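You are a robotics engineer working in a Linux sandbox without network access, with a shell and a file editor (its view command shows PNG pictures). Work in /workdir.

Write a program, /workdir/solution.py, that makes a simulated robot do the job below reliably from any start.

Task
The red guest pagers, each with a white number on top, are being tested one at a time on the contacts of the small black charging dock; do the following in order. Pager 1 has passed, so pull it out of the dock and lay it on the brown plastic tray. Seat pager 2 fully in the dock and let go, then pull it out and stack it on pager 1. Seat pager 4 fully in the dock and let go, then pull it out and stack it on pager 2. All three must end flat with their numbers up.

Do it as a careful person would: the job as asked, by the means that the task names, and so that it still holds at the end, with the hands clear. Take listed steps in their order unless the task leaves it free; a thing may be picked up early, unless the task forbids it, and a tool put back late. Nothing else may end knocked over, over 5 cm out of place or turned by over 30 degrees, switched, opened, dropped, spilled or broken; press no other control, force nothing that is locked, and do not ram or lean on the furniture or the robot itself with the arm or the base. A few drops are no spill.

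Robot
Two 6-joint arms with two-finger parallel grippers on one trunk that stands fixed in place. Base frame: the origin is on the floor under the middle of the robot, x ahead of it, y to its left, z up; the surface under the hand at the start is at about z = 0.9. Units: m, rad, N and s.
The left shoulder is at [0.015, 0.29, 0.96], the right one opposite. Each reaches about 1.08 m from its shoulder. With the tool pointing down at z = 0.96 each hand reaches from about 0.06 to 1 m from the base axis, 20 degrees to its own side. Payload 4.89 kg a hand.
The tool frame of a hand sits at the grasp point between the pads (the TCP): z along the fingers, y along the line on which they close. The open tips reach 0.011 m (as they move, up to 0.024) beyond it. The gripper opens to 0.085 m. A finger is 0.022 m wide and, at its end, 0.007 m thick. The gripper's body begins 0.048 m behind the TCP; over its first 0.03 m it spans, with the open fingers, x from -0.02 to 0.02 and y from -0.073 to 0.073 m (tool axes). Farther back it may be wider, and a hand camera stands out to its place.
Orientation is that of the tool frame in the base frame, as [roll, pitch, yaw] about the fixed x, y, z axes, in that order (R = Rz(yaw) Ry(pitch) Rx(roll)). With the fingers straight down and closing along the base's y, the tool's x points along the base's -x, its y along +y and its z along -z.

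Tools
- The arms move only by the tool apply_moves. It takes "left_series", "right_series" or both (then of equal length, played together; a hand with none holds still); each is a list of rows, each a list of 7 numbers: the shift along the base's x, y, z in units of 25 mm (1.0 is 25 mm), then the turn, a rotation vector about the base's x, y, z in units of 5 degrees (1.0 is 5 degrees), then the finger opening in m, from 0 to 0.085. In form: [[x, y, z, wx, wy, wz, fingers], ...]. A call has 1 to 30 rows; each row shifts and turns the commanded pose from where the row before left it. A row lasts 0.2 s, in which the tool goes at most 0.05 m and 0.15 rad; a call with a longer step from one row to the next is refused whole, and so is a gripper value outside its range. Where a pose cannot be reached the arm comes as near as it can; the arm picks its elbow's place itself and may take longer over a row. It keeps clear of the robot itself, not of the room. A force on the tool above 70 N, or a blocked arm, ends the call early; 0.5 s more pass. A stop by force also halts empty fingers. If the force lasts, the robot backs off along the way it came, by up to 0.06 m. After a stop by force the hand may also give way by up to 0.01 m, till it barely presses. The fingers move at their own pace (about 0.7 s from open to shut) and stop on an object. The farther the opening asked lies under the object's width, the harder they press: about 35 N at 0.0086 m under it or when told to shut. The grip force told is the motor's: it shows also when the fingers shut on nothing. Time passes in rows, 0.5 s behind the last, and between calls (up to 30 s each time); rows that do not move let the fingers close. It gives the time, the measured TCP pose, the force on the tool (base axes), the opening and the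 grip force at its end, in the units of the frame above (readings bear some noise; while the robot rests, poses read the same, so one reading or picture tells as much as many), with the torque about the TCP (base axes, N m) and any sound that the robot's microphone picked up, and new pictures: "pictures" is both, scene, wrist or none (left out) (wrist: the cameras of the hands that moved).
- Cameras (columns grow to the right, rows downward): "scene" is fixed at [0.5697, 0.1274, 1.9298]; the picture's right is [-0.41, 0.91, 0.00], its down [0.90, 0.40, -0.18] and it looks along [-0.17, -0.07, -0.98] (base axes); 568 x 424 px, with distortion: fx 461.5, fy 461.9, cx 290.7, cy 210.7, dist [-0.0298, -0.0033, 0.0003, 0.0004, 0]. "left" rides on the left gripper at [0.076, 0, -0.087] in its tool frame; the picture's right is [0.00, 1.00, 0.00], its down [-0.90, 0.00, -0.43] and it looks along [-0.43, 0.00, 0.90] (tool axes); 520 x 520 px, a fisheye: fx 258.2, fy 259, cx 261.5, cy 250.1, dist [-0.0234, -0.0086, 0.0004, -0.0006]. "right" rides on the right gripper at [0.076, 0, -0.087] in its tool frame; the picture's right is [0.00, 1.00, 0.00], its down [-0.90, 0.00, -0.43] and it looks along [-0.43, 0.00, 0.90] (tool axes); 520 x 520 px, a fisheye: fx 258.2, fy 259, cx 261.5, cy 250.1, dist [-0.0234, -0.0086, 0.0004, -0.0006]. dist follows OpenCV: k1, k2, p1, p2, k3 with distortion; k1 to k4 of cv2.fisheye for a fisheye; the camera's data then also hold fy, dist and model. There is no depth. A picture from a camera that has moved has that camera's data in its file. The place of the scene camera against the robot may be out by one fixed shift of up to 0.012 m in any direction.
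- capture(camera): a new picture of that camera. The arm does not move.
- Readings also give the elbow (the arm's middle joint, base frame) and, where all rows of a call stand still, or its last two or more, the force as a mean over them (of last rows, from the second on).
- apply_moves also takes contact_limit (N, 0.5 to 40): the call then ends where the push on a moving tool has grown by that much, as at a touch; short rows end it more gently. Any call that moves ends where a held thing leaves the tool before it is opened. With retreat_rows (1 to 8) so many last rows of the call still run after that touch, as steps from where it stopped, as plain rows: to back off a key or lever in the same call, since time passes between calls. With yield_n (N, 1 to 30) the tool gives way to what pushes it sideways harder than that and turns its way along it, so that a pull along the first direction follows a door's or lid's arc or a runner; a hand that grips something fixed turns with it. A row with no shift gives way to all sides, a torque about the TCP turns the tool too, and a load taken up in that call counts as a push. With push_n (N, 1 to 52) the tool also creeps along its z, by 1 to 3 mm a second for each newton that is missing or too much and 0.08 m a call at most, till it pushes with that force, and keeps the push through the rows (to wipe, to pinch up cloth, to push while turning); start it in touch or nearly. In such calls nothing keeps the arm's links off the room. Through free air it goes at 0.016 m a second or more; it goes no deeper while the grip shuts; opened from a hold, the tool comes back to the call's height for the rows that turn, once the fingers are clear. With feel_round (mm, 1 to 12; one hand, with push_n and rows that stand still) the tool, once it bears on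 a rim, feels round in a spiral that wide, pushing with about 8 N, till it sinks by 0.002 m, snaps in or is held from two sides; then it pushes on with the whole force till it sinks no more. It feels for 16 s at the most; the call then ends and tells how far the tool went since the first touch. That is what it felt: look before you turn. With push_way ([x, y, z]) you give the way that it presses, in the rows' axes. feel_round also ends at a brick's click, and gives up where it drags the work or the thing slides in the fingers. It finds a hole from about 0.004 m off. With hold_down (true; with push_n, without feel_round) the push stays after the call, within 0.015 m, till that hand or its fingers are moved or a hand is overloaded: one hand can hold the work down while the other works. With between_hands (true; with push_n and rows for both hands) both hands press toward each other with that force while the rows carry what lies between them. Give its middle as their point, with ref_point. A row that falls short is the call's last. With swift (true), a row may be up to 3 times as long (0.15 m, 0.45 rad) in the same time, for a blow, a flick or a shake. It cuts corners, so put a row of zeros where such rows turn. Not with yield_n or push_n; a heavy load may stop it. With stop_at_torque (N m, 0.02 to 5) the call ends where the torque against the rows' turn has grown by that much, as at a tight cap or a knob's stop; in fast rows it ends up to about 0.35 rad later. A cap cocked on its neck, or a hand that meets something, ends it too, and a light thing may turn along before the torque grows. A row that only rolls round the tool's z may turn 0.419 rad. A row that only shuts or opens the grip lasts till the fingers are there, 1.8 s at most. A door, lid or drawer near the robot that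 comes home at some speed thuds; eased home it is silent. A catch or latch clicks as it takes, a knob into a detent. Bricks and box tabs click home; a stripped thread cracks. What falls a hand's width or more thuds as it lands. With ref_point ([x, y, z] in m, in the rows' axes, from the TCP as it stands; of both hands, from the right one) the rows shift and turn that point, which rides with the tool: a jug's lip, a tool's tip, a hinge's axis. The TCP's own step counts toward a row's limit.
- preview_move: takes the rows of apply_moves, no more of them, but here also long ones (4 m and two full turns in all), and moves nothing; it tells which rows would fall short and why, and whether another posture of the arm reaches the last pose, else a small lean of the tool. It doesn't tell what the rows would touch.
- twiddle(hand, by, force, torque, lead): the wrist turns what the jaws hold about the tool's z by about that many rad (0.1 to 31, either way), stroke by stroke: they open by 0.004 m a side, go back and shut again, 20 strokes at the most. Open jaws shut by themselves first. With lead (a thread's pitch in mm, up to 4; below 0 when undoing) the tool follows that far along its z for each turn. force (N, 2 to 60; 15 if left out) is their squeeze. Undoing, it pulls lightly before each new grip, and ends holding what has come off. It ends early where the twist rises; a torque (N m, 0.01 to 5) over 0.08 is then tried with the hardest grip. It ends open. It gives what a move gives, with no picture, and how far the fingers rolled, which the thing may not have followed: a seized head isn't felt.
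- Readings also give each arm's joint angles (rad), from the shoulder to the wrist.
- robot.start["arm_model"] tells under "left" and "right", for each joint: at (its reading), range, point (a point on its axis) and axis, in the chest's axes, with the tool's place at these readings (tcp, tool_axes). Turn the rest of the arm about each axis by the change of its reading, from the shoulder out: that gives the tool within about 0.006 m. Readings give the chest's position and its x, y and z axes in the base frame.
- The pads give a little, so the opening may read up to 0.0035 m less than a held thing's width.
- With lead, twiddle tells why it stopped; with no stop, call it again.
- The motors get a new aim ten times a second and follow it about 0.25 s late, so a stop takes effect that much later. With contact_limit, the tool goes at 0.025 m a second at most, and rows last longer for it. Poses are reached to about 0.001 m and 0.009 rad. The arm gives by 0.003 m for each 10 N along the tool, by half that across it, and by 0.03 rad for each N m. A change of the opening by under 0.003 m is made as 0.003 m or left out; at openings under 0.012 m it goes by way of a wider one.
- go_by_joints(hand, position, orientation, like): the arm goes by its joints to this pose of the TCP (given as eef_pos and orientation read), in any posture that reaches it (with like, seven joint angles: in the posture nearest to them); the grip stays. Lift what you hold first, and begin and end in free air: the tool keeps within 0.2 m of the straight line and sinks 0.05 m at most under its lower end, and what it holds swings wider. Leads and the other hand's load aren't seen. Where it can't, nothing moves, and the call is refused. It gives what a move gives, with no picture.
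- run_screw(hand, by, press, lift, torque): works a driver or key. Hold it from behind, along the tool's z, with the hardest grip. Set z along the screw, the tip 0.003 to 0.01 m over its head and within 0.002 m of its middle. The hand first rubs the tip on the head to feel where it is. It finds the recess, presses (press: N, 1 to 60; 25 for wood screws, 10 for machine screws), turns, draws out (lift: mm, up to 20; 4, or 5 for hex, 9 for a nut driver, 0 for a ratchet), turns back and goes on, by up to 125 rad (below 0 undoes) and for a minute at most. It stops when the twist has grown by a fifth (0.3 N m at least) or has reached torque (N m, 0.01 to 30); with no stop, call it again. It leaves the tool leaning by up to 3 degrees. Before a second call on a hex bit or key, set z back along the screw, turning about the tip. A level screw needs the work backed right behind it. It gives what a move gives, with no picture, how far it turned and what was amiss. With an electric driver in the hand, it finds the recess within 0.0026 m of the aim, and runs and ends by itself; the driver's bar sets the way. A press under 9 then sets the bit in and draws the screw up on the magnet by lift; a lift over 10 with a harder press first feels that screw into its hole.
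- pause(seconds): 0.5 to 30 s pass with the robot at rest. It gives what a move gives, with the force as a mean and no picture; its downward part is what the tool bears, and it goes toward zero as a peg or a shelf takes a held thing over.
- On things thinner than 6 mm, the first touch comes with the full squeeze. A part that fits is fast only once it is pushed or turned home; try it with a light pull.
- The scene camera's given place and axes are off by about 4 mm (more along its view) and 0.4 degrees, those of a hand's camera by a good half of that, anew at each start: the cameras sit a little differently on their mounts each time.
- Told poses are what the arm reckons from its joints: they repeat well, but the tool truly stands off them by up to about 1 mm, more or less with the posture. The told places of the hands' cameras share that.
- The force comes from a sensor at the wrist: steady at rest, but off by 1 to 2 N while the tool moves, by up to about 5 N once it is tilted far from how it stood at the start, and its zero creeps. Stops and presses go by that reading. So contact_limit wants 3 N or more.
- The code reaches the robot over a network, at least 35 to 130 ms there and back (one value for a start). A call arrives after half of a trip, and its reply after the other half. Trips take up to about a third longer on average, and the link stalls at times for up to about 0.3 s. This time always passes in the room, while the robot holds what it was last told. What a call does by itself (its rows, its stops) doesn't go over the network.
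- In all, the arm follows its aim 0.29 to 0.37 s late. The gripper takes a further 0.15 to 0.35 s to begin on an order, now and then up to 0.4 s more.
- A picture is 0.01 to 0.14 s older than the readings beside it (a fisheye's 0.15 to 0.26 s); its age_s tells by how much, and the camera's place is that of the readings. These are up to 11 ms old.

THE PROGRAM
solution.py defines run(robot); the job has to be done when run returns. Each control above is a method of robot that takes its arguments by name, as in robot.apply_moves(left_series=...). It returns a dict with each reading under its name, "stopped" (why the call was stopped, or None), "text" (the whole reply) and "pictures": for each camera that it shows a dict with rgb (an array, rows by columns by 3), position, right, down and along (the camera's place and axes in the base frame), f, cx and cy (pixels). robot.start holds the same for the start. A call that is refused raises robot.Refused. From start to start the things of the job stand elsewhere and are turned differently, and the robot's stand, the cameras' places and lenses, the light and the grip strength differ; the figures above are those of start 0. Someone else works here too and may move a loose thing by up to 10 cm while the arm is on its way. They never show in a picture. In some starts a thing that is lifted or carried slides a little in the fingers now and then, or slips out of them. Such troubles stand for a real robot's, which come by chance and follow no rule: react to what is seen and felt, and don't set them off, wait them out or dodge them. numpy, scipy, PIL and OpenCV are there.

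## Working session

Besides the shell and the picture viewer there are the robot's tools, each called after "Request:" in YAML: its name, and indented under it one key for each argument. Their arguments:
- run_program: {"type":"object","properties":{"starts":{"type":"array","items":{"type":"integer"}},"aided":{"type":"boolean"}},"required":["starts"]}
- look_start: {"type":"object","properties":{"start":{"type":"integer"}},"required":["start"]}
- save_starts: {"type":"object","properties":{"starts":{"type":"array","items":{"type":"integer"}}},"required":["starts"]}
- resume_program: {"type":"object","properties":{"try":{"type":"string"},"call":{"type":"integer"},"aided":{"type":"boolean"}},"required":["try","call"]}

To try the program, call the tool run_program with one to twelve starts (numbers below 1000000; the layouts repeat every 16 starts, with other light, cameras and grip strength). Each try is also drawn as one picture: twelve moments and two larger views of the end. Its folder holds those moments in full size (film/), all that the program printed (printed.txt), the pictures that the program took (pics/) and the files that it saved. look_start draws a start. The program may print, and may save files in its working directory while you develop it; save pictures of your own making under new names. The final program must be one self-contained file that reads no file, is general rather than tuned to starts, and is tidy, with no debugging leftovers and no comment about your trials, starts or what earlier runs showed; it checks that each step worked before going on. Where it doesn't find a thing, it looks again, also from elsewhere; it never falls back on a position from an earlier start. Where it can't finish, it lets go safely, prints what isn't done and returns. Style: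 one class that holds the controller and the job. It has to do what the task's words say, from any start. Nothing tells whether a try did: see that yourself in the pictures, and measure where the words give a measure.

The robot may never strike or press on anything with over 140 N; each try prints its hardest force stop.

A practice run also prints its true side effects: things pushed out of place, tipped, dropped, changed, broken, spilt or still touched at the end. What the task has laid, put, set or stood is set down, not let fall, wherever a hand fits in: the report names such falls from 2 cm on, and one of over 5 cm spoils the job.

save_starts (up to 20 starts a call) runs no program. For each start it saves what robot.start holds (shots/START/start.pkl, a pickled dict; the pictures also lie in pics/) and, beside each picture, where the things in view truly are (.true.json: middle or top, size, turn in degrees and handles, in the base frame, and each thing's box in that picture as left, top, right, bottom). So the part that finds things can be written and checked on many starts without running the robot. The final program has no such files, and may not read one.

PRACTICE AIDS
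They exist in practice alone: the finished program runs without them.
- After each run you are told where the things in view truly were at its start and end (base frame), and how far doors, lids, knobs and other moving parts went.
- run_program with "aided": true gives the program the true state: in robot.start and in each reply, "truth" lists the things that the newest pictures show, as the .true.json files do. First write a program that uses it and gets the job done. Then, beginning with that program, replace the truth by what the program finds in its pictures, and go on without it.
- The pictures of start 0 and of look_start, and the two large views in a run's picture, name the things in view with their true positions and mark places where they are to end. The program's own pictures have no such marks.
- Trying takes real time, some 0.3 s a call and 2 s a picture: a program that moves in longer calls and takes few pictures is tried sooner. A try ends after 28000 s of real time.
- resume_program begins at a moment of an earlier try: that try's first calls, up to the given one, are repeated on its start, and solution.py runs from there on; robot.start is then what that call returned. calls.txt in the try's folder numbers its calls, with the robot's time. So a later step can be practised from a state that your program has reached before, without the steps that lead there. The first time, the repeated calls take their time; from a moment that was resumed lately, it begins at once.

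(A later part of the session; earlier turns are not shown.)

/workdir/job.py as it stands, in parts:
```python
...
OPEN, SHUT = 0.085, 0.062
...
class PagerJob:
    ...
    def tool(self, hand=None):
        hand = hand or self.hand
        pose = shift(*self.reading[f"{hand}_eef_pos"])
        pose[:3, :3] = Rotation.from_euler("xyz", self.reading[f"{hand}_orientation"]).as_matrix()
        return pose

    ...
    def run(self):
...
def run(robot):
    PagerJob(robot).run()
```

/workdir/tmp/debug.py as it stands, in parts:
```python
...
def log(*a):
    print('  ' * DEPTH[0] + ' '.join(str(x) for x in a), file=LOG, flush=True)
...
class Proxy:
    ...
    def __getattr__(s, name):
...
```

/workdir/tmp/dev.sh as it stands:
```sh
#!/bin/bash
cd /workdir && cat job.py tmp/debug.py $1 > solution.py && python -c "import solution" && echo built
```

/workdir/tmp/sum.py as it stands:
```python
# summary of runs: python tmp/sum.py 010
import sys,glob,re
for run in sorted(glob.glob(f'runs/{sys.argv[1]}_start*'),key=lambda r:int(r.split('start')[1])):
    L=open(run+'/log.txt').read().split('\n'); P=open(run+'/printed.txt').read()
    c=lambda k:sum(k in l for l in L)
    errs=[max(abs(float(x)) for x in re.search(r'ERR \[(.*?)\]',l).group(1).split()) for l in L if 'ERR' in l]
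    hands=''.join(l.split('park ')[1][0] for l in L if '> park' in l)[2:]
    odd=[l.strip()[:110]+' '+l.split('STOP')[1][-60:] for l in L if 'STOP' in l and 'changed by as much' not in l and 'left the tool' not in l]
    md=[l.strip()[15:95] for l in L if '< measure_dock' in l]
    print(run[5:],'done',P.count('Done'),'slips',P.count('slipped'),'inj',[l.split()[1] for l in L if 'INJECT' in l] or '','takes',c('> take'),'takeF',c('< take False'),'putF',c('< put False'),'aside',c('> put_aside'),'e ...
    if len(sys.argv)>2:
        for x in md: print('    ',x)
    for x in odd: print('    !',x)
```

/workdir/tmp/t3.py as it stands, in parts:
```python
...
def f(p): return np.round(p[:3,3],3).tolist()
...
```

Request:
run_program:
  starts: [40,47,35,41,56,63]
  aided: true

```text
start 40: the program ran to its end; ended at 304 s after 185 calls; force stops 0; side effects: none; picture: runs/014_start40/film.png
truly, at the start (base frame, m): guest pager middle [0.768, 0.01, 0.921], turned 90.0 degrees; order tray top [0.487, 0.391, 0.903], turned -171.0 degrees; guest pager middle [0.505, 0.089, 0.912], turned 49.0 degrees; pager dock top [0.768, 0.01, 0.91], turned -90.0 degrees; guest pager middle [0.574, -0.094, 0.912], turned 55.0 degrees; reader four key middle [0.554, -0.253, 0.936], slid to -0.0 (shut 0.0, open 0.004); reader seven key middle [0.528, -0.253, 0.936], slid to -0.0 (shut 0.0, open 0.004); reader one key middle [0.58, -0.253, 0.936], slid to -0.0 (shut 0.0, open 0.004); reader clear key middle [0.502, -0.253, 0.936], slid to -0.0 (shut 0.0, open 0.004); reader five key middle [0.554, -0.28, 0.936], slid to -0.0 (shut 0.0, open 0.004); reader eight key middle [0.528, -0.28, 0.936], slid to -0.0 (shut 0.0, open 0.004); reader two key middle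 [0.58, -0.28, 0.936], slid to -0.0 (shut 0.0, open 0.004); reader zero key middle [0.502, -0.28, 0.936], slid to -0.0 (shut 0.0, open 0.004); reader six key middle [0.554, -0.307, 0.936], slid to -0.0 (shut 0.0, open 0.004); reader nine key middle [0.528, -0.307, 0.936], slid to -0.0 (shut 0.0, open 0.004); reader three key middle [0.58, -0.307, 0.936], slid to -0.0 (shut 0.0, open 0.004)
truly, at the end (base frame, m): guest pager middle [0.431, 0.369, 0.916], turned 98.0 degrees; order tray top [0.487, 0.391, 0.903], turned -171.0 degrees; guest pager middle [0.429, 0.372, 0.94], turned 10.0 degrees; pager dock top [0.768, 0.01, 0.91], turned -90.0 degrees; guest pager middle [0.43, 0.372, 0.964], turned 10.0 degrees; bain marie heat dial middle [0.514, 0.58, 0.95], turned to 270.0 degrees (shut 270.0, open 0.0); paper napkin middle [0.398, 0.598, 0.9], its own corners [[0.498, 0.55, 0.9], [0.498, 0.55, 0.901], [0.298, 0.55, 0.9], [0.298, 0.55, 0.9]], 51% lying open; juice key middle [0.612, -0.538, 1.024], slid to -0.0 (shut 0.0, open 0.004); soda key middle [0.612, -0.58, 1.024], slid to -0.0 (shut 0.0, open 0.004); clear key middle [0.612, -0.622, 1.024], slid to -0.0 (shut 0.0, open 0.004); cash key middle [0.612, -0.664, 1.024], slid to -0.0 (shut 0.0, open 0.004); pan lid middle [0.687, 0.617, 1.13], turned -90.0 degrees
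truly, parts that move: reader four key slides from 0 (shut) to 4 (open) mm: -0 at the start, -0 to -0 on the way, -0 at the end; reader seven key slides from 0 (shut) to 4 (open) mm: -0 at the start, -0 to -0 on the way, -0 at the end; reader one key slides from 0 (shut) to 4 (open) mm: -0 at the start, -0 to -0 on the way, -0 at the end; reader clear key slides from 0 (shut) to 4 (open) mm: -0 at the start, -0 to -0 on the way, -0 at the end; reader five key slides from 0 (shut) to 4 (open) mm: -0 at the start, -0 to -0 on the way, -0 at the end; reader eight key slides from 0 (shut) to 4 (open) mm: -0 at the start, -0 to -0 on the way, -0 at the end; reader two key slides from 0 (shut) to 4 (open) mm: -0 at the start, -0 to -0 on the way, -0 at the end; reader zero key slides from 0 (shut) to 4 (open) mm: -0 at the start, -0 to -0 on the way, -0 at the end
Done: lay pager 1 on the tray.
Done: seat pager 2 in the dock.
Pager 2 slipped out of the fingers.
Pager 2 slipped out of the fingers.
Done: stack pager 2 on pager 1.
Pager 4 slipped out of the fingers.
Done: seat pager 4 in the dock.
Pager 4 slipped out of the fingers.
Pager 4 slipped out of the fingers.
Done: stack pager 4 on pager 2.
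time 304.0 calls 185 pics 58

start 47: the program ran to its end; ended at 314 s after 193 calls; force stops 0; side effects: none; picture: runs/014_start47/film.png
truly, at the start (base frame, m): guest pager middle [0.768, 0.01, 0.921], turned 90.0 degrees; order tray top [0.446, 0.385, 0.903], turned -174.0 degrees; guest pager middle [0.499, 0.058, 0.912], turned 172.0 degrees; pager dock top [0.768, 0.01, 0.91], turned -90.0 degrees; guest pager middle [0.523, -0.149, 0.912], turned 138.0 degrees; order tray middle [0.446, 0.385, 0.907], turned -174.0 degrees; guest pager middle [0.62, 0.17, 0.912], turned 90.0 degrees; checker switch middle [0.761, 0.29, 1.025], turned to -26.0 degrees (shut -26.0, open 26.0); teaspoon middle [0.398, -0.17, 0.907], turned 90.0 degrees; reader clear key middle [0.502, -0.253, 0.936], slid to -0.0 (shut 0.0, open 0.004); reader seven key middle [0.528, -0.253, 0.936], slid to -0.0 (shut 0.0, open 0.004); reader four key middle [0.554, -0.253, 0.936], slid to -0.0 (shut 0.0, open 0.004); reader zero key middle [0.502, -0.28, 0.936], slid to -0.0 (shut 0.0, open 0.004); reader eight key middle [0.528, -0.28, 0.936], slid to -0.0 (shut 0.0, open 0.004); reader one key middle [0.58, -0.253, 0.936], slid to -0.0 (shut 0.0, open 0.004); reader five key middle [0.554, -0.28, 0.936], slid to -0.0 (shut 0.0, open 0.004)
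truly, at the end (base frame, m): guest pager middle [0.426, 0.369, 0.916], turned -84.0 degrees; order tray top [0.446, 0.385, 0.903], turned -174.0 degrees; guest pager middle [0.426, 0.369, 0.94], turned 97.0 degrees; pager dock top [0.768, 0.01, 0.91], turned -90.0 degrees; guest pager middle [0.428, 0.37, 0.964], turned -83.0 degrees; bain marie heat dial middle [0.513, 0.58, 0.95], turned to 270.0 degrees (shut 270.0, open 0.0); paper napkin middle [0.398, 0.598, 0.9], its own corners [[0.498, 0.55, 0.9], [0.498, 0.55, 0.901], [0.298, 0.55, 0.9], [0.298, 0.55, 0.9]], 51% lying open; juice key middle [0.612, -0.538, 1.024], slid to -0.0 (shut 0.0, open 0.004); soda key middle [0.612, -0.58, 1.024], slid to -0.0 (shut 0.0, open 0.004); clear key middle [0.612, -0.622, 1.024], slid to -0.0 (shut 0.0, open 0.004); cash key middle [0.612, -0.664, 1.024], slid to -0.0 (shut 0.0, open 0.004); pan lid middle [0.687, 0.617, 1.13], turned -90.0 degrees
truly, parts that move: checker switch turns from -26 (shut) to 26 (open) degrees: -26 at the start, -26 to -26 on the way, -26 at the end; reader clear key slides from 0 (shut) to 4 (open) mm: -0 at the start, -0 to -0 on the way, -0 at the end; reader seven key slides from 0 (shut) to 4 (open) mm: -0 at the start, -0 to -0 on the way, -0 at the end; reader four key slides from 0 (shut) to 4 (open) mm: -0 at the start, -0 to -0 on the way, -0 at the end; reader zero key slides from 0 (shut) to 4 (open) mm: -0 at the start, -0 to -0 on the way, -0 at the end; reader eight key slides from 0 (shut) to 4 (open) mm: -0 at the start, -0 to -0 on the way, -0 at the end; reader one key slides from 0 (shut) to 4 (open) mm: -0 at the start, -0 to -0 on the way, -0 at the end; reader five key slides from 0 (shut) to 4 (open) mm: -0 at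 the start, -0 to -0 on the way, -0 at the end
Pager 1 slipped out of the fingers.
Done: lay pager 1 on the tray.
Pager 2 slipped out of the fingers.
Pager 2 slipped out of the fingers.
Pager 2 slipped out of the fingers.
Done: seat pager 2 in the dock.
Pager 2 slipped out of the fingers.
Done: stack pager 2 on pager 1.
Done: seat pager 4 in the dock.
Pager 4 slipped out of the fingers.
Done: stack pager 4 on pager 2.
time 313.9 calls 193 pics 61

start 35: the program ran to its end; ended at 367 s after 214 calls; force stops 0; side effects: none; picture: runs/014_start35/film.png
truly, at the start (base frame, m): guest pager middle [0.718, 0.01, 0.921], turned 90.0 degrees; order tray top [0.474, 0.374, 0.903], turned -1.0 degrees; guest pager middle [0.332, 0.068, 0.912], turned 161.0 degrees; pager dock top [0.718, 0.01, 0.91], turned -90.0 degrees; guest pager middle [0.463, -0.032, 0.912], turned -127.0 degrees; reader one key middle [0.53, -0.253, 0.936], slid to -0.0 (shut 0.0, open 0.004); reader four key middle [0.504, -0.253, 0.936], slid to -0.0 (shut 0.0, open 0.004); order tray middle [0.474, 0.374, 0.907], turned -1.0 degrees; checker switch middle [0.711, 0.29, 1.025], turned to -26.0 degrees (shut -26.0, open 26.0); reader seven key middle [0.478, -0.253, 0.936], slid to -0.0 (shut 0.0, open 0.004); reader two key middle [0.53, -0.28, 0.936], slid to -0.0 (shut 0.0, open 0.004); reader clear key middle [0.452, -0.253, 0.936], slid to -0.0 (shut 0.0, open 0.004); reader five key middle [0.504, -0.28, 0.936], slid to -0.0 (shut 0.0, open 0.004); reader eight key middle [0.478, -0.28, 0.936], slid to -0.0 (shut 0.0, open 0.004); card reader middle [0.53, -0.28, 0.916], turned -90.0 degrees; reader zero key middle [0.452, -0.28, 0.936], slid to -0.0 (shut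 0.0, open 0.004)
truly, at the end (base frame, m): guest pager middle [0.481, 0.381, 0.916], turned 178.0 degrees; order tray top [0.474, 0.374, 0.903], turned -1.0 degrees; guest pager middle [0.48, 0.381, 0.94], turned -2.0 degrees; pager dock top [0.718, 0.01, 0.91], turned -90.0 degrees; guest pager middle [0.48, 0.381, 0.964], turned -93.0 degrees; juice key middle [0.562, -0.538, 1.024], slid to -0.0 (shut 0.0, open 0.004); soda key middle [0.562, -0.58, 1.024], slid to -0.0 (shut 0.0, open 0.004); clear key middle [0.562, -0.622, 1.024], slid to -0.0 (shut 0.0, open 0.004); bain marie heat dial middle [0.464, 0.58, 0.95], turned to 270.0 degrees (shut 270.0, open 0.0); pan lid middle [0.637, 0.617, 1.13], turned -90.0 degrees; cash key middle [0.562, -0.664, 1.024], slid to -0.0 (shut 0.0, open 0.004); paper napkin middle [0.348, 0.598, 0.9], its own corners [[0.448, 0.55, 0.9], [0.448, 0.55, 0.901], [0.248, 0.55, 0.9], [0.248, 0.55, 0.9]], 51% lying open; burger key middle [0.61, -0.538, 1.024], slid to -0.0 (shut 0.0, open 0.004); hot dog key middle [0.61, -0.58, 1.024], slid to -0.0 (shut 0.0, open 0.004); ayran key middle [0.61, -0.622, 1.024], slid to -0.0 (shut 0.0, open 0.004); food pan middle [0.637, 0.617, 1.063], turned -90.0 degrees
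truly, parts that move: reader one key slides from 0 (shut) to 4 (open) mm: -0 at the start, -0 to -0 on the way, -0 at the end; reader four key slides from 0 (shut) to 4 (open) mm: -0 at the start, -0 to -0 on the way, -0 at the end; checker switch turns from -26 (shut) to 26 (open) degrees: -26 at the start, -26 to -26 on the way, -26 at the end; reader seven key slides from 0 (shut) to 4 (open) mm: -0 at the start, -0 to -0 on the way, -0 at the end; reader two key slides from 0 (shut) to 4 (open) mm: -0 at the start, -0 to -0 on the way, -0 at the end; reader clear key slides from 0 (shut) to 4 (open) mm: -0 at the start, -0 to -0 on the way, -0 at the end; reader five key slides from 0 (shut) to 4 (open) mm: -0 at the start, -0 to -0 on the way, -0 at the end; reader eight key slides from 0 (shut) to 4 (open) mm: -0 at the start, -0 to -0 on the way, -0 at the end
Pager 1 slipped out of the fingers.
Pager 1 slipped out of the fingers.
Pager 1 slipped out of the fingers.
Pager 1 slipped out of the fingers.
Pager 1 slipped out of the fingers.
Done: lay pager 1 on the tray.
Done: seat pager 2 in the dock.
Pager 2 slipped out of the fingers.
Pager 2 slipped out of the fingers.
Done: stack pager 2 on pager 1.
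Done: seat pager 4 in the dock.
Done: stack pager 4 on pager 2.
time 366.8 calls 214 pics 68

start 41: the program ran to its end; ended at 395 s after 228 calls; force stops 0; side effects: none; picture: runs/014_start41/film.png
truly, at the start (base frame, m): guest pager middle [0.818, -0.04, 0.921], turned 90.0 degrees; order tray top [0.538, 0.331, 0.903], turned -7.0 degrees; guest pager middle [0.465, -0.075, 0.912], turned 1.0 degrees; pager dock top [0.818, -0.04, 0.91], turned -90.0 degrees; guest pager middle [0.609, -0.183, 0.912], turned 22.0 degrees; reader clear key middle [0.552, -0.303, 0.936], slid to -0.0 (shut 0.0, open 0.004); reader seven key middle [0.578, -0.303, 0.936], slid to -0.0 (shut 0.0, open 0.004); reader zero key middle [0.552, -0.33, 0.936], slid to -0.0 (shut 0.0, open 0.004); reader four key middle [0.604, -0.303, 0.936], slid to -0.0 (shut 0.0, open 0.004); reader eight key middle [0.578, -0.33, 0.936], slid to -0.0 (shut 0.0, open 0.004); reader ok key middle [0.552, -0.357, 0.936], slid to -0.0 (shut 0.0, open 0.004); reader five key middle [0.604, -0.33, 0.936], slid to -0.0 (shut 0.0, open 0.004); reader one key middle [0.63, -0.303, 0.936], slid to -0.0 (shut 0.0, open 0.004); reader nine key middle [0.578, -0.357, 0.936], slid to -0.0 (shut 0.0, open 0.004); teaspoon middle [0.448, -0.22, 0.907], turned 90.0 degrees; reader two key middle [0.63, -0.33, 0.936], slid to -0.0 (shut 0.0, open 0.004)
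truly, at the end (base frame, m): guest pager middle [0.484, 0.328, 0.916], turned 82.0 degrees; order tray top [0.538, 0.331, 0.903], turned -7.0 degrees; guest pager middle [0.483, 0.328, 0.94], turned -8.0 degrees; pager dock top [0.818, -0.04, 0.91], turned -90.0 degrees; guest pager middle [0.484, 0.328, 0.964], turned -8.0 degrees; paper napkin middle [0.448, 0.548, 0.9], its own corners [[0.548, 0.5, 0.9], [0.548, 0.5, 0.901], [0.348, 0.5, 0.9], [0.348, 0.5, 0.9]], 51% lying open; bain marie heat dial middle [0.564, 0.53, 0.95], turned to 270.0 degrees (shut 270.0, open 0.0)
truly, parts that move: reader clear key slides from 0 (shut) to 4 (open) mm: -0 at the start, -0 to -0 on the way, -0 at the end; reader seven key slides from 0 (shut) to 4 (open) mm: -0 at the start, -0 to -0 on the way, -0 at the end; reader zero key slides from 0 (shut) to 4 (open) mm: -0 at the start, -0 to -0 on the way, -0 at the end; reader four key slides from 0 (shut) to 4 (open) mm: -0 at the start, -0 to -0 on the way, -0 at the end; reader eight key slides from 0 (shut) to 4 (open) mm: -0 at the start, -0 to -0 on the way, -0 at the end; reader ok key slides from 0 (shut) to 4 (open) mm: -0 at the start, -0 to -0 on the way, -0 at the end; reader five key slides from 0 (shut) to 4 (open) mm: -0 at the start, -0 to -0 on the way, -0 at the end; reader one key slides from 0 (shut) to 4 (open) mm: -0 at the start, -0 to -0 on the way, -0 at the end
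Pager 1 slipped out of the fingers.
Pager 1 slipped out of the fingers.
Pager 1 slipped out of the fingers.
Pager 1 slipped out of the fingers.
Pager 1 slipped out of the fingers.
Pager 1 slipped out of the fingers.
Pager 1 slipped out of the fingers.
Done: lay pager 1 on the tray.
Done: seat pager 2 in the dock.
Done: stack pager 2 on pager 1.
Done: seat pager 4 in the dock.
Pager 4 slipped out of the fingers.
Done: stack pager 4 on pager 2.
time 395.1 calls 228 pics 75

start 56: the program ran to its end; ended at 242 s after 151 calls; force stops 0; side effects: none; picture: runs/014_start56/film.png
truly, at the start (base frame, m): guest pager middle [0.768, 0.01, 0.921], turned 90.0 degrees; order tray top [0.487, 0.391, 0.903], turned -171.0 degrees; guest pager middle [0.505, 0.089, 0.912], turned 49.0 degrees; pager dock top [0.768, 0.01, 0.91], turned -90.0 degrees; guest pager middle [0.574, -0.094, 0.912], turned 55.0 degrees; checker switch middle [0.761, 0.29, 1.025], turned to -26.0 degrees (shut -26.0, open 26.0); order tray middle [0.487, 0.391, 0.907], turned -171.0 degrees; pan lid middle [0.687, 0.617, 1.13], turned -90.0 degrees; food pan middle [0.687, 0.617, 1.063], turned -90.0 degrees; bain marie heat dial middle [0.514, 0.58, 0.95], turned to 270.0 degrees (shut 270.0, open 0.0); reader seven key middle [0.528, -0.253, 0.936], slid to -0.0 (shut 0.0, open 0.004); reader four key middle [0.554, -0.253, 0.936], slid to -0.0 (shut 0.0, open 0.004); reader clear key middle [0.502, -0.253, 0.936], slid to -0.0 (shut 0.0, open 0.004); reader one key middle [0.58, -0.253, 0.936], slid to -0.0 (shut 0.0, open 0.004); reader eight key middle [0.528, -0.28, 0.936], slid to -0.0 (shut 0.0, open 0.004); reader five key middle [0.554, -0.28, 0.936],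 slid to -0.0 (shut 0.0, open 0.004)
truly, at the end (base frame, m): guest pager middle [0.418, 0.365, 0.916], turned -80.0 degrees; order tray top [0.487, 0.391, 0.903], turned -171.0 degrees; guest pager middle [0.418, 0.365, 0.94], turned 10.0 degrees; pager dock top [0.768, 0.01, 0.91], turned -90.0 degrees; guest pager middle [0.419, 0.365, 0.964], turned 10.0 degrees; bain marie heat dial middle [0.514, 0.58, 0.95], turned to 270.0 degrees (shut 270.0, open 0.0); paper napkin middle [0.398, 0.598, 0.9], its own corners [[0.498, 0.55, 0.9], [0.498, 0.55, 0.901], [0.298, 0.55, 0.9], [0.298, 0.55, 0.9]], 51% lying open; juice key middle [0.612, -0.538, 1.024], slid to -0.0 (shut 0.0, open 0.004); soda key middle [0.612, -0.58, 1.024], slid to -0.0 (shut 0.0, open 0.004); clear key middle [0.612, -0.622, 1.024], slid to -0.0 (shut 0.0, open 0.004); cash key middle [0.612, -0.664, 1.024], slid to -0.0 (shut 0.0, open 0.004); pan lid middle [0.687, 0.617, 1.13], turned -90.0 degrees
truly, parts that move: checker switch turns from -26 (shut) to 26 (open) degrees: -26 at the start, -26 to -26 on the way, -26 at the end; bain marie heat dial turns from 270 (shut) to 0 (open) degrees: 270 at the start, 270 to 270 on the way, 270 at the end; reader seven key slides from 0 (shut) to 4 (open) mm: -0 at the start, -0 to -0 on the way, -0 at the end; reader four key slides from 0 (shut) to 4 (open) mm: -0 at the start, -0 to -0 on the way, -0 at the end; reader clear key slides from 0 (shut) to 4 (open) mm: -0 at the start, -0 to -0 on the way, -0 at the end; reader one key slides from 0 (shut) to 4 (open) mm: -0 at the start, -0 to -0 on the way, -0 at the end; reader eight key slides from 0 (shut) to 4 (open) mm: -0 at the start, -0 to -0 on the way, -0 at the end; reader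 five key slides from 0 (shut) to 4 (open) mm: -0 at the start, -0 to -0 on the way, -0 at the end
Pager 1 slipped out of the fingers.
Done: lay pager 1 on the tray.
Done: seat pager 2 in the dock.
Done: stack pager 2 on pager 1.
Pager 4 slipped out of the fingers.
Done: seat pager 4 in the dock.
Pager 4 slipped out of the fingers.
Done: stack pager 4 on pager 2.
time 241.7 calls 151 pics 50

start 63: the program ran to its end; ended at 314 s after 190 calls; force stops 0; side effects: none; picture: runs/014_start63/film.png
truly, at the start (base frame, m): guest pager middle [0.768, 0.01, 0.921], turned 90.0 degrees; order tray top [0.446, 0.385, 0.903], turned -174.0 degrees; guest pager middle [0.499, 0.058, 0.912], turned 172.0 degrees; pager dock top [0.768, 0.01, 0.91], turned -90.0 degrees; guest pager middle [0.523, -0.149, 0.912], turned 138.0 degrees; guest pager middle [0.62, 0.17, 0.912], turned 90.0 degrees; checker switch middle [0.761, 0.29, 1.025], turned to -26.0 degrees (shut -26.0, open 26.0); reader clear key middle [0.502, -0.253, 0.936], slid to -0.0 (shut 0.0, open 0.004); reader seven key middle [0.528, -0.253, 0.936], slid to -0.0 (shut 0.0, open 0.004); reader zero key middle [0.502, -0.28, 0.936], slid to -0.0 (shut 0.0, open 0.004); reader eight key middle [0.528, -0.28, 0.936], slid to -0.0 (shut 0.0, open 0.004); reader four key middle [0.554, -0.253, 0.936], slid to -0.0 (shut 0.0, open 0.004); order tray middle [0.446, 0.385, 0.907], turned -174.0 degrees; teaspoon middle [0.398, -0.17, 0.907], turned 90.0 degrees; reader ok key middle [0.502, -0.307, 0.936], slid to -0.0 (shut 0.0, open 0.004); reader five key middle [0.554, -0.28, 0.936], slid to -0.0 (shut 0.0, open 0.004)
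truly, at the end (base frame, m): guest pager middle [0.416, 0.383, 0.916], turned 98.0 degrees; order tray top [0.446, 0.385, 0.903], turned -174.0 degrees; guest pager middle [0.416, 0.386, 0.94], turned -173.0 degrees; pager dock top [0.768, 0.01, 0.91], turned -90.0 degrees; guest pager middle [0.416, 0.385, 0.964], turned -173.0 degrees; bain marie heat dial middle [0.514, 0.58, 0.95], turned to 270.0 degrees (shut 270.0, open 0.0); paper napkin middle [0.398, 0.598, 0.9], its own corners [[0.498, 0.55, 0.9], [0.498, 0.55, 0.901], [0.298, 0.55, 0.9], [0.298, 0.55, 0.9]], 51% lying open; juice key middle [0.612, -0.538, 1.024], slid to -0.0 (shut 0.0, open 0.004); soda key middle [0.612, -0.58, 1.024], slid to -0.0 (shut 0.0, open 0.004); clear key middle [0.612, -0.622, 1.024], slid to -0.0 (shut 0.0, open 0.004); cash key middle [0.612, -0.664, 1.024], slid to -0.0 (shut 0.0, open 0.004); pan lid middle [0.687, 0.617, 1.13], turned -90.0 degrees
truly, parts that move: checker switch turns from -26 (shut) to 26 (open) degrees: -26 at the start, -26 to -26 on the way, -26 at the end; reader clear key slides from 0 (shut) to 4 (open) mm: -0 at the start, -0 to -0 on the way, -0 at the end; reader seven key slides from 0 (shut) to 4 (open) mm: -0 at the start, -0 to -0 on the way, -0 at the end; reader zero key slides from 0 (shut) to 4 (open) mm: -0 at the start, -0 to -0 on the way, -0 at the end; reader eight key slides from 0 (shut) to 4 (open) mm: -0 at the start, -0 to -0 on the way, -0 at the end; reader four key slides from 0 (shut) to 4 (open) mm: -0 at the start, -0 to -0 on the way, -0 at the end; reader ok key slides from 0 (shut) to 4 (open) mm: -0 at the start, -0 to -0 on the way, -0 at the end; reader five key slides from 0 (shut) to 4 (open) mm: -0 at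 the start, -0 to -0 on the way, -0 at the end
Pager 1 slipped out of the fingers.
Pager 1 slipped out of the fingers.
Pager 1 slipped out of the fingers.
Done: lay pager 1 on the tray.
Done: seat pager 2 in the dock.
Done: stack pager 2 on pager 1.
Done: seat pager 4 in the dock.
Pager 4 slipped out of the fingers.
Pager 4 slipped out of the fingers.
Done: stack pager 4 on pager 2.
time 313.8 calls 190 pics 61
```

```bash
cd /workdir && python tmp/sum.py 014
```

```text
014_start35 done 5 slips 7 inj ['dock', 'trayrim', 'trayrim', 'trayrim', 'pager1'] takes 12 takeF 1 putF 3 aside 0 exF 0 cgF 0 seatF 0 travF 6 parks rl maxerr 1.8 time 366.8 calls 214 pics 68
014_start40 done 5 slips 5 inj ['dock', 'trayrim', 'dock', 'pager2', 'pager2'] takes 10 takeF 0 putF 3 aside 0 exF 0 cgF 0 seatF 0 travF 5 parks rl maxerr 6.2 time 304.0 calls 185 pics 58
014_start41 done 5 slips 8 inj ['dock', 'trayrim', 'trayrim', 'trayrim'] takes 15 takeF 3 putF 2 aside 0 exF 0 cgF 0 seatF 0 travF 7 parks rl maxerr 10.0 time 395.1 calls 228 pics 75
014_start47 done 5 slips 6 inj ['dock', 'pager2'] takes 12 takeF 2 putF 4 aside 0 exF 0 cgF 0 seatF 0 travF 5 parks rl maxerr 3.1 time 313.9 calls 193 pics 61
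014_start56 done 5 slips 3 inj ['trayrim', 'dock', 'dock'] takes 8 takeF 0 putF 2 aside 0 exF 0 cgF 0 seatF 0 travF 3 parks r maxerr 2.4 time 241.7 calls 151 pics 50
014_start63 done 5 slips 5 inj ['dock', 'dock', 'dock', 'trayrim', 'pager2'] takes 11 takeF 1 putF 2 aside 0 exF 0 cgF 0 seatF 0 travF 5 parks rl maxerr 11.9 time 313.8 calls 190 pics 61
```

View /workdir/runs/014_start41/film.png

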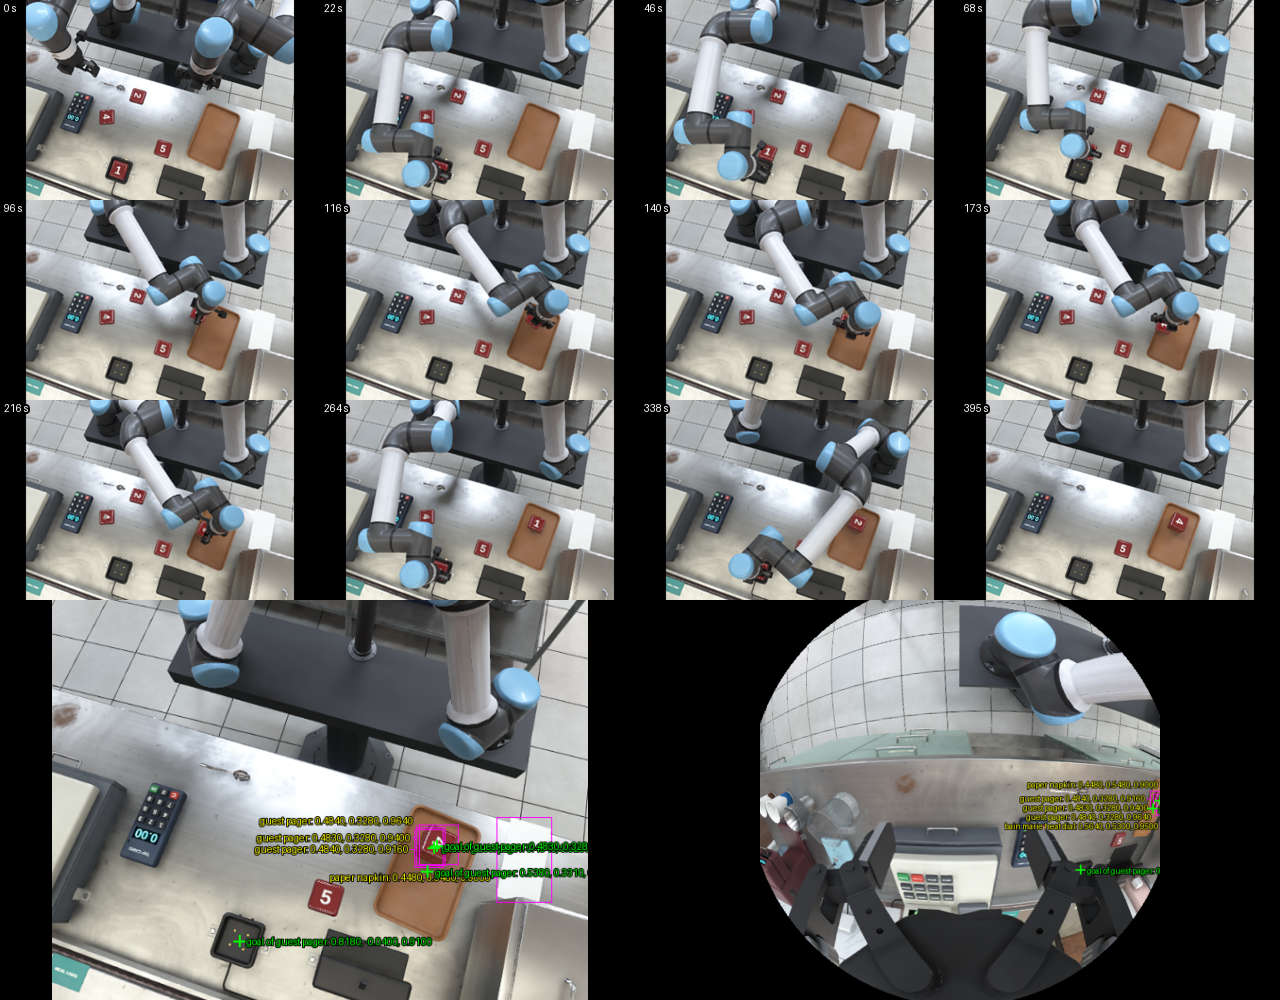

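```bash
cd /workdir && cat tmp/t3.py && cat > tmp/main_edge.py <<'EOF'
import os
def MAIN(job):
    rng = np.random.default_rng(int.from_bytes(os.urandom(4), 'little'))
    real = job.robot.__getattr__('apply_moves'); state = {2: int(rng.random() < 0.3), 4: 2}
    def apply_moves(**kw):
        key = f'{job.hand}_series'
        if job.held in state and key in kw and 'contact_limit' not in kw and state[job.held] > 0:
            rows = kw[key]; start = job.tool()[:3, 3]
            names = [f.name for f in traceback.extract_stack()]
            if 'lay_on_stack' in names and 'deliver' in names:
                path = start + 0.025 * np.cumsum(np.array(rows)[:, :3], 0)
                top = job.pagers[{2: 1, 4: 2}[job.held]][:2, 3]
                d = np.linalg.norm(path[:, :2] - top, axis=1); want = rng.uniform(0.033, 0.055)
                if d[0] > want > d[-1]:
                    k = int(np.argmax(d < want)); f = (d[k - 1] - want) / (d[k - 1] - d[k])
                    state[job.held] -= 1
                    log('INJECT', 'edge', 'row', k, path[k].round(3), want)
                    real(**{key: rows[:k] + [[f * v for v in rows[k][:6]] + [rows[k][6]]] + [[0] * 6 + [OPEN]] * 2})
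                    r = dict(real(**{key: [[0, 0, 0.6, 0, 0, 0, OPEN]] * 2}))
                    r['stopped'] = 'injected'
                    return r
        return real(**kw)
    job.robot.apply_moves = apply_moves
    job.run()
EOF
tmp/dev.sh tmp/main_edge.py
```

```text
from off import *
def f(p): return np.round(p[:3,3],3).tolist()
for i in range(16):
    j,views,T=mk(i); j.dock,j.tray,P=truths(T); j.pagers=dict(P); j.hand='right'; j.mark_out(list(P.values())); j.read_close=set(P)
    out=[]
    leans=(0,-5,5,-10,10)
    def go(n,goals):
        p=j.plan(n,goals,leans); j.hand=p.hand; j.held=n; c,g=j.best_goal(p.hand,p.grasp,goals,j.terrain()); j.held=None
        j.pagers[n]=g; tool=g@p.grasp; pts=np.vstack([place(tool,HAND_POINTS),*(q+JOINT_POINTS for q in j.reach(p.hand,tool)[1])])
        out.append('%s%.0f/%.0f'%(p.hand[0],p.cost,1000*j.trespass(pts)))
    go(1,j.tray_goals()); go(2,j.dock_goals()); go(2,j.stack_goals(1)); go(4,j.dock_goals()); go(4,j.stack_goals(2))
    look=[j.trespass(place(j.lookout(h),HAND_POINTS)) for h in HANDS]
    print(i,f(j.dock)[:2],f(j.pagers[1]),out,look)
print(j.arms)
built
```

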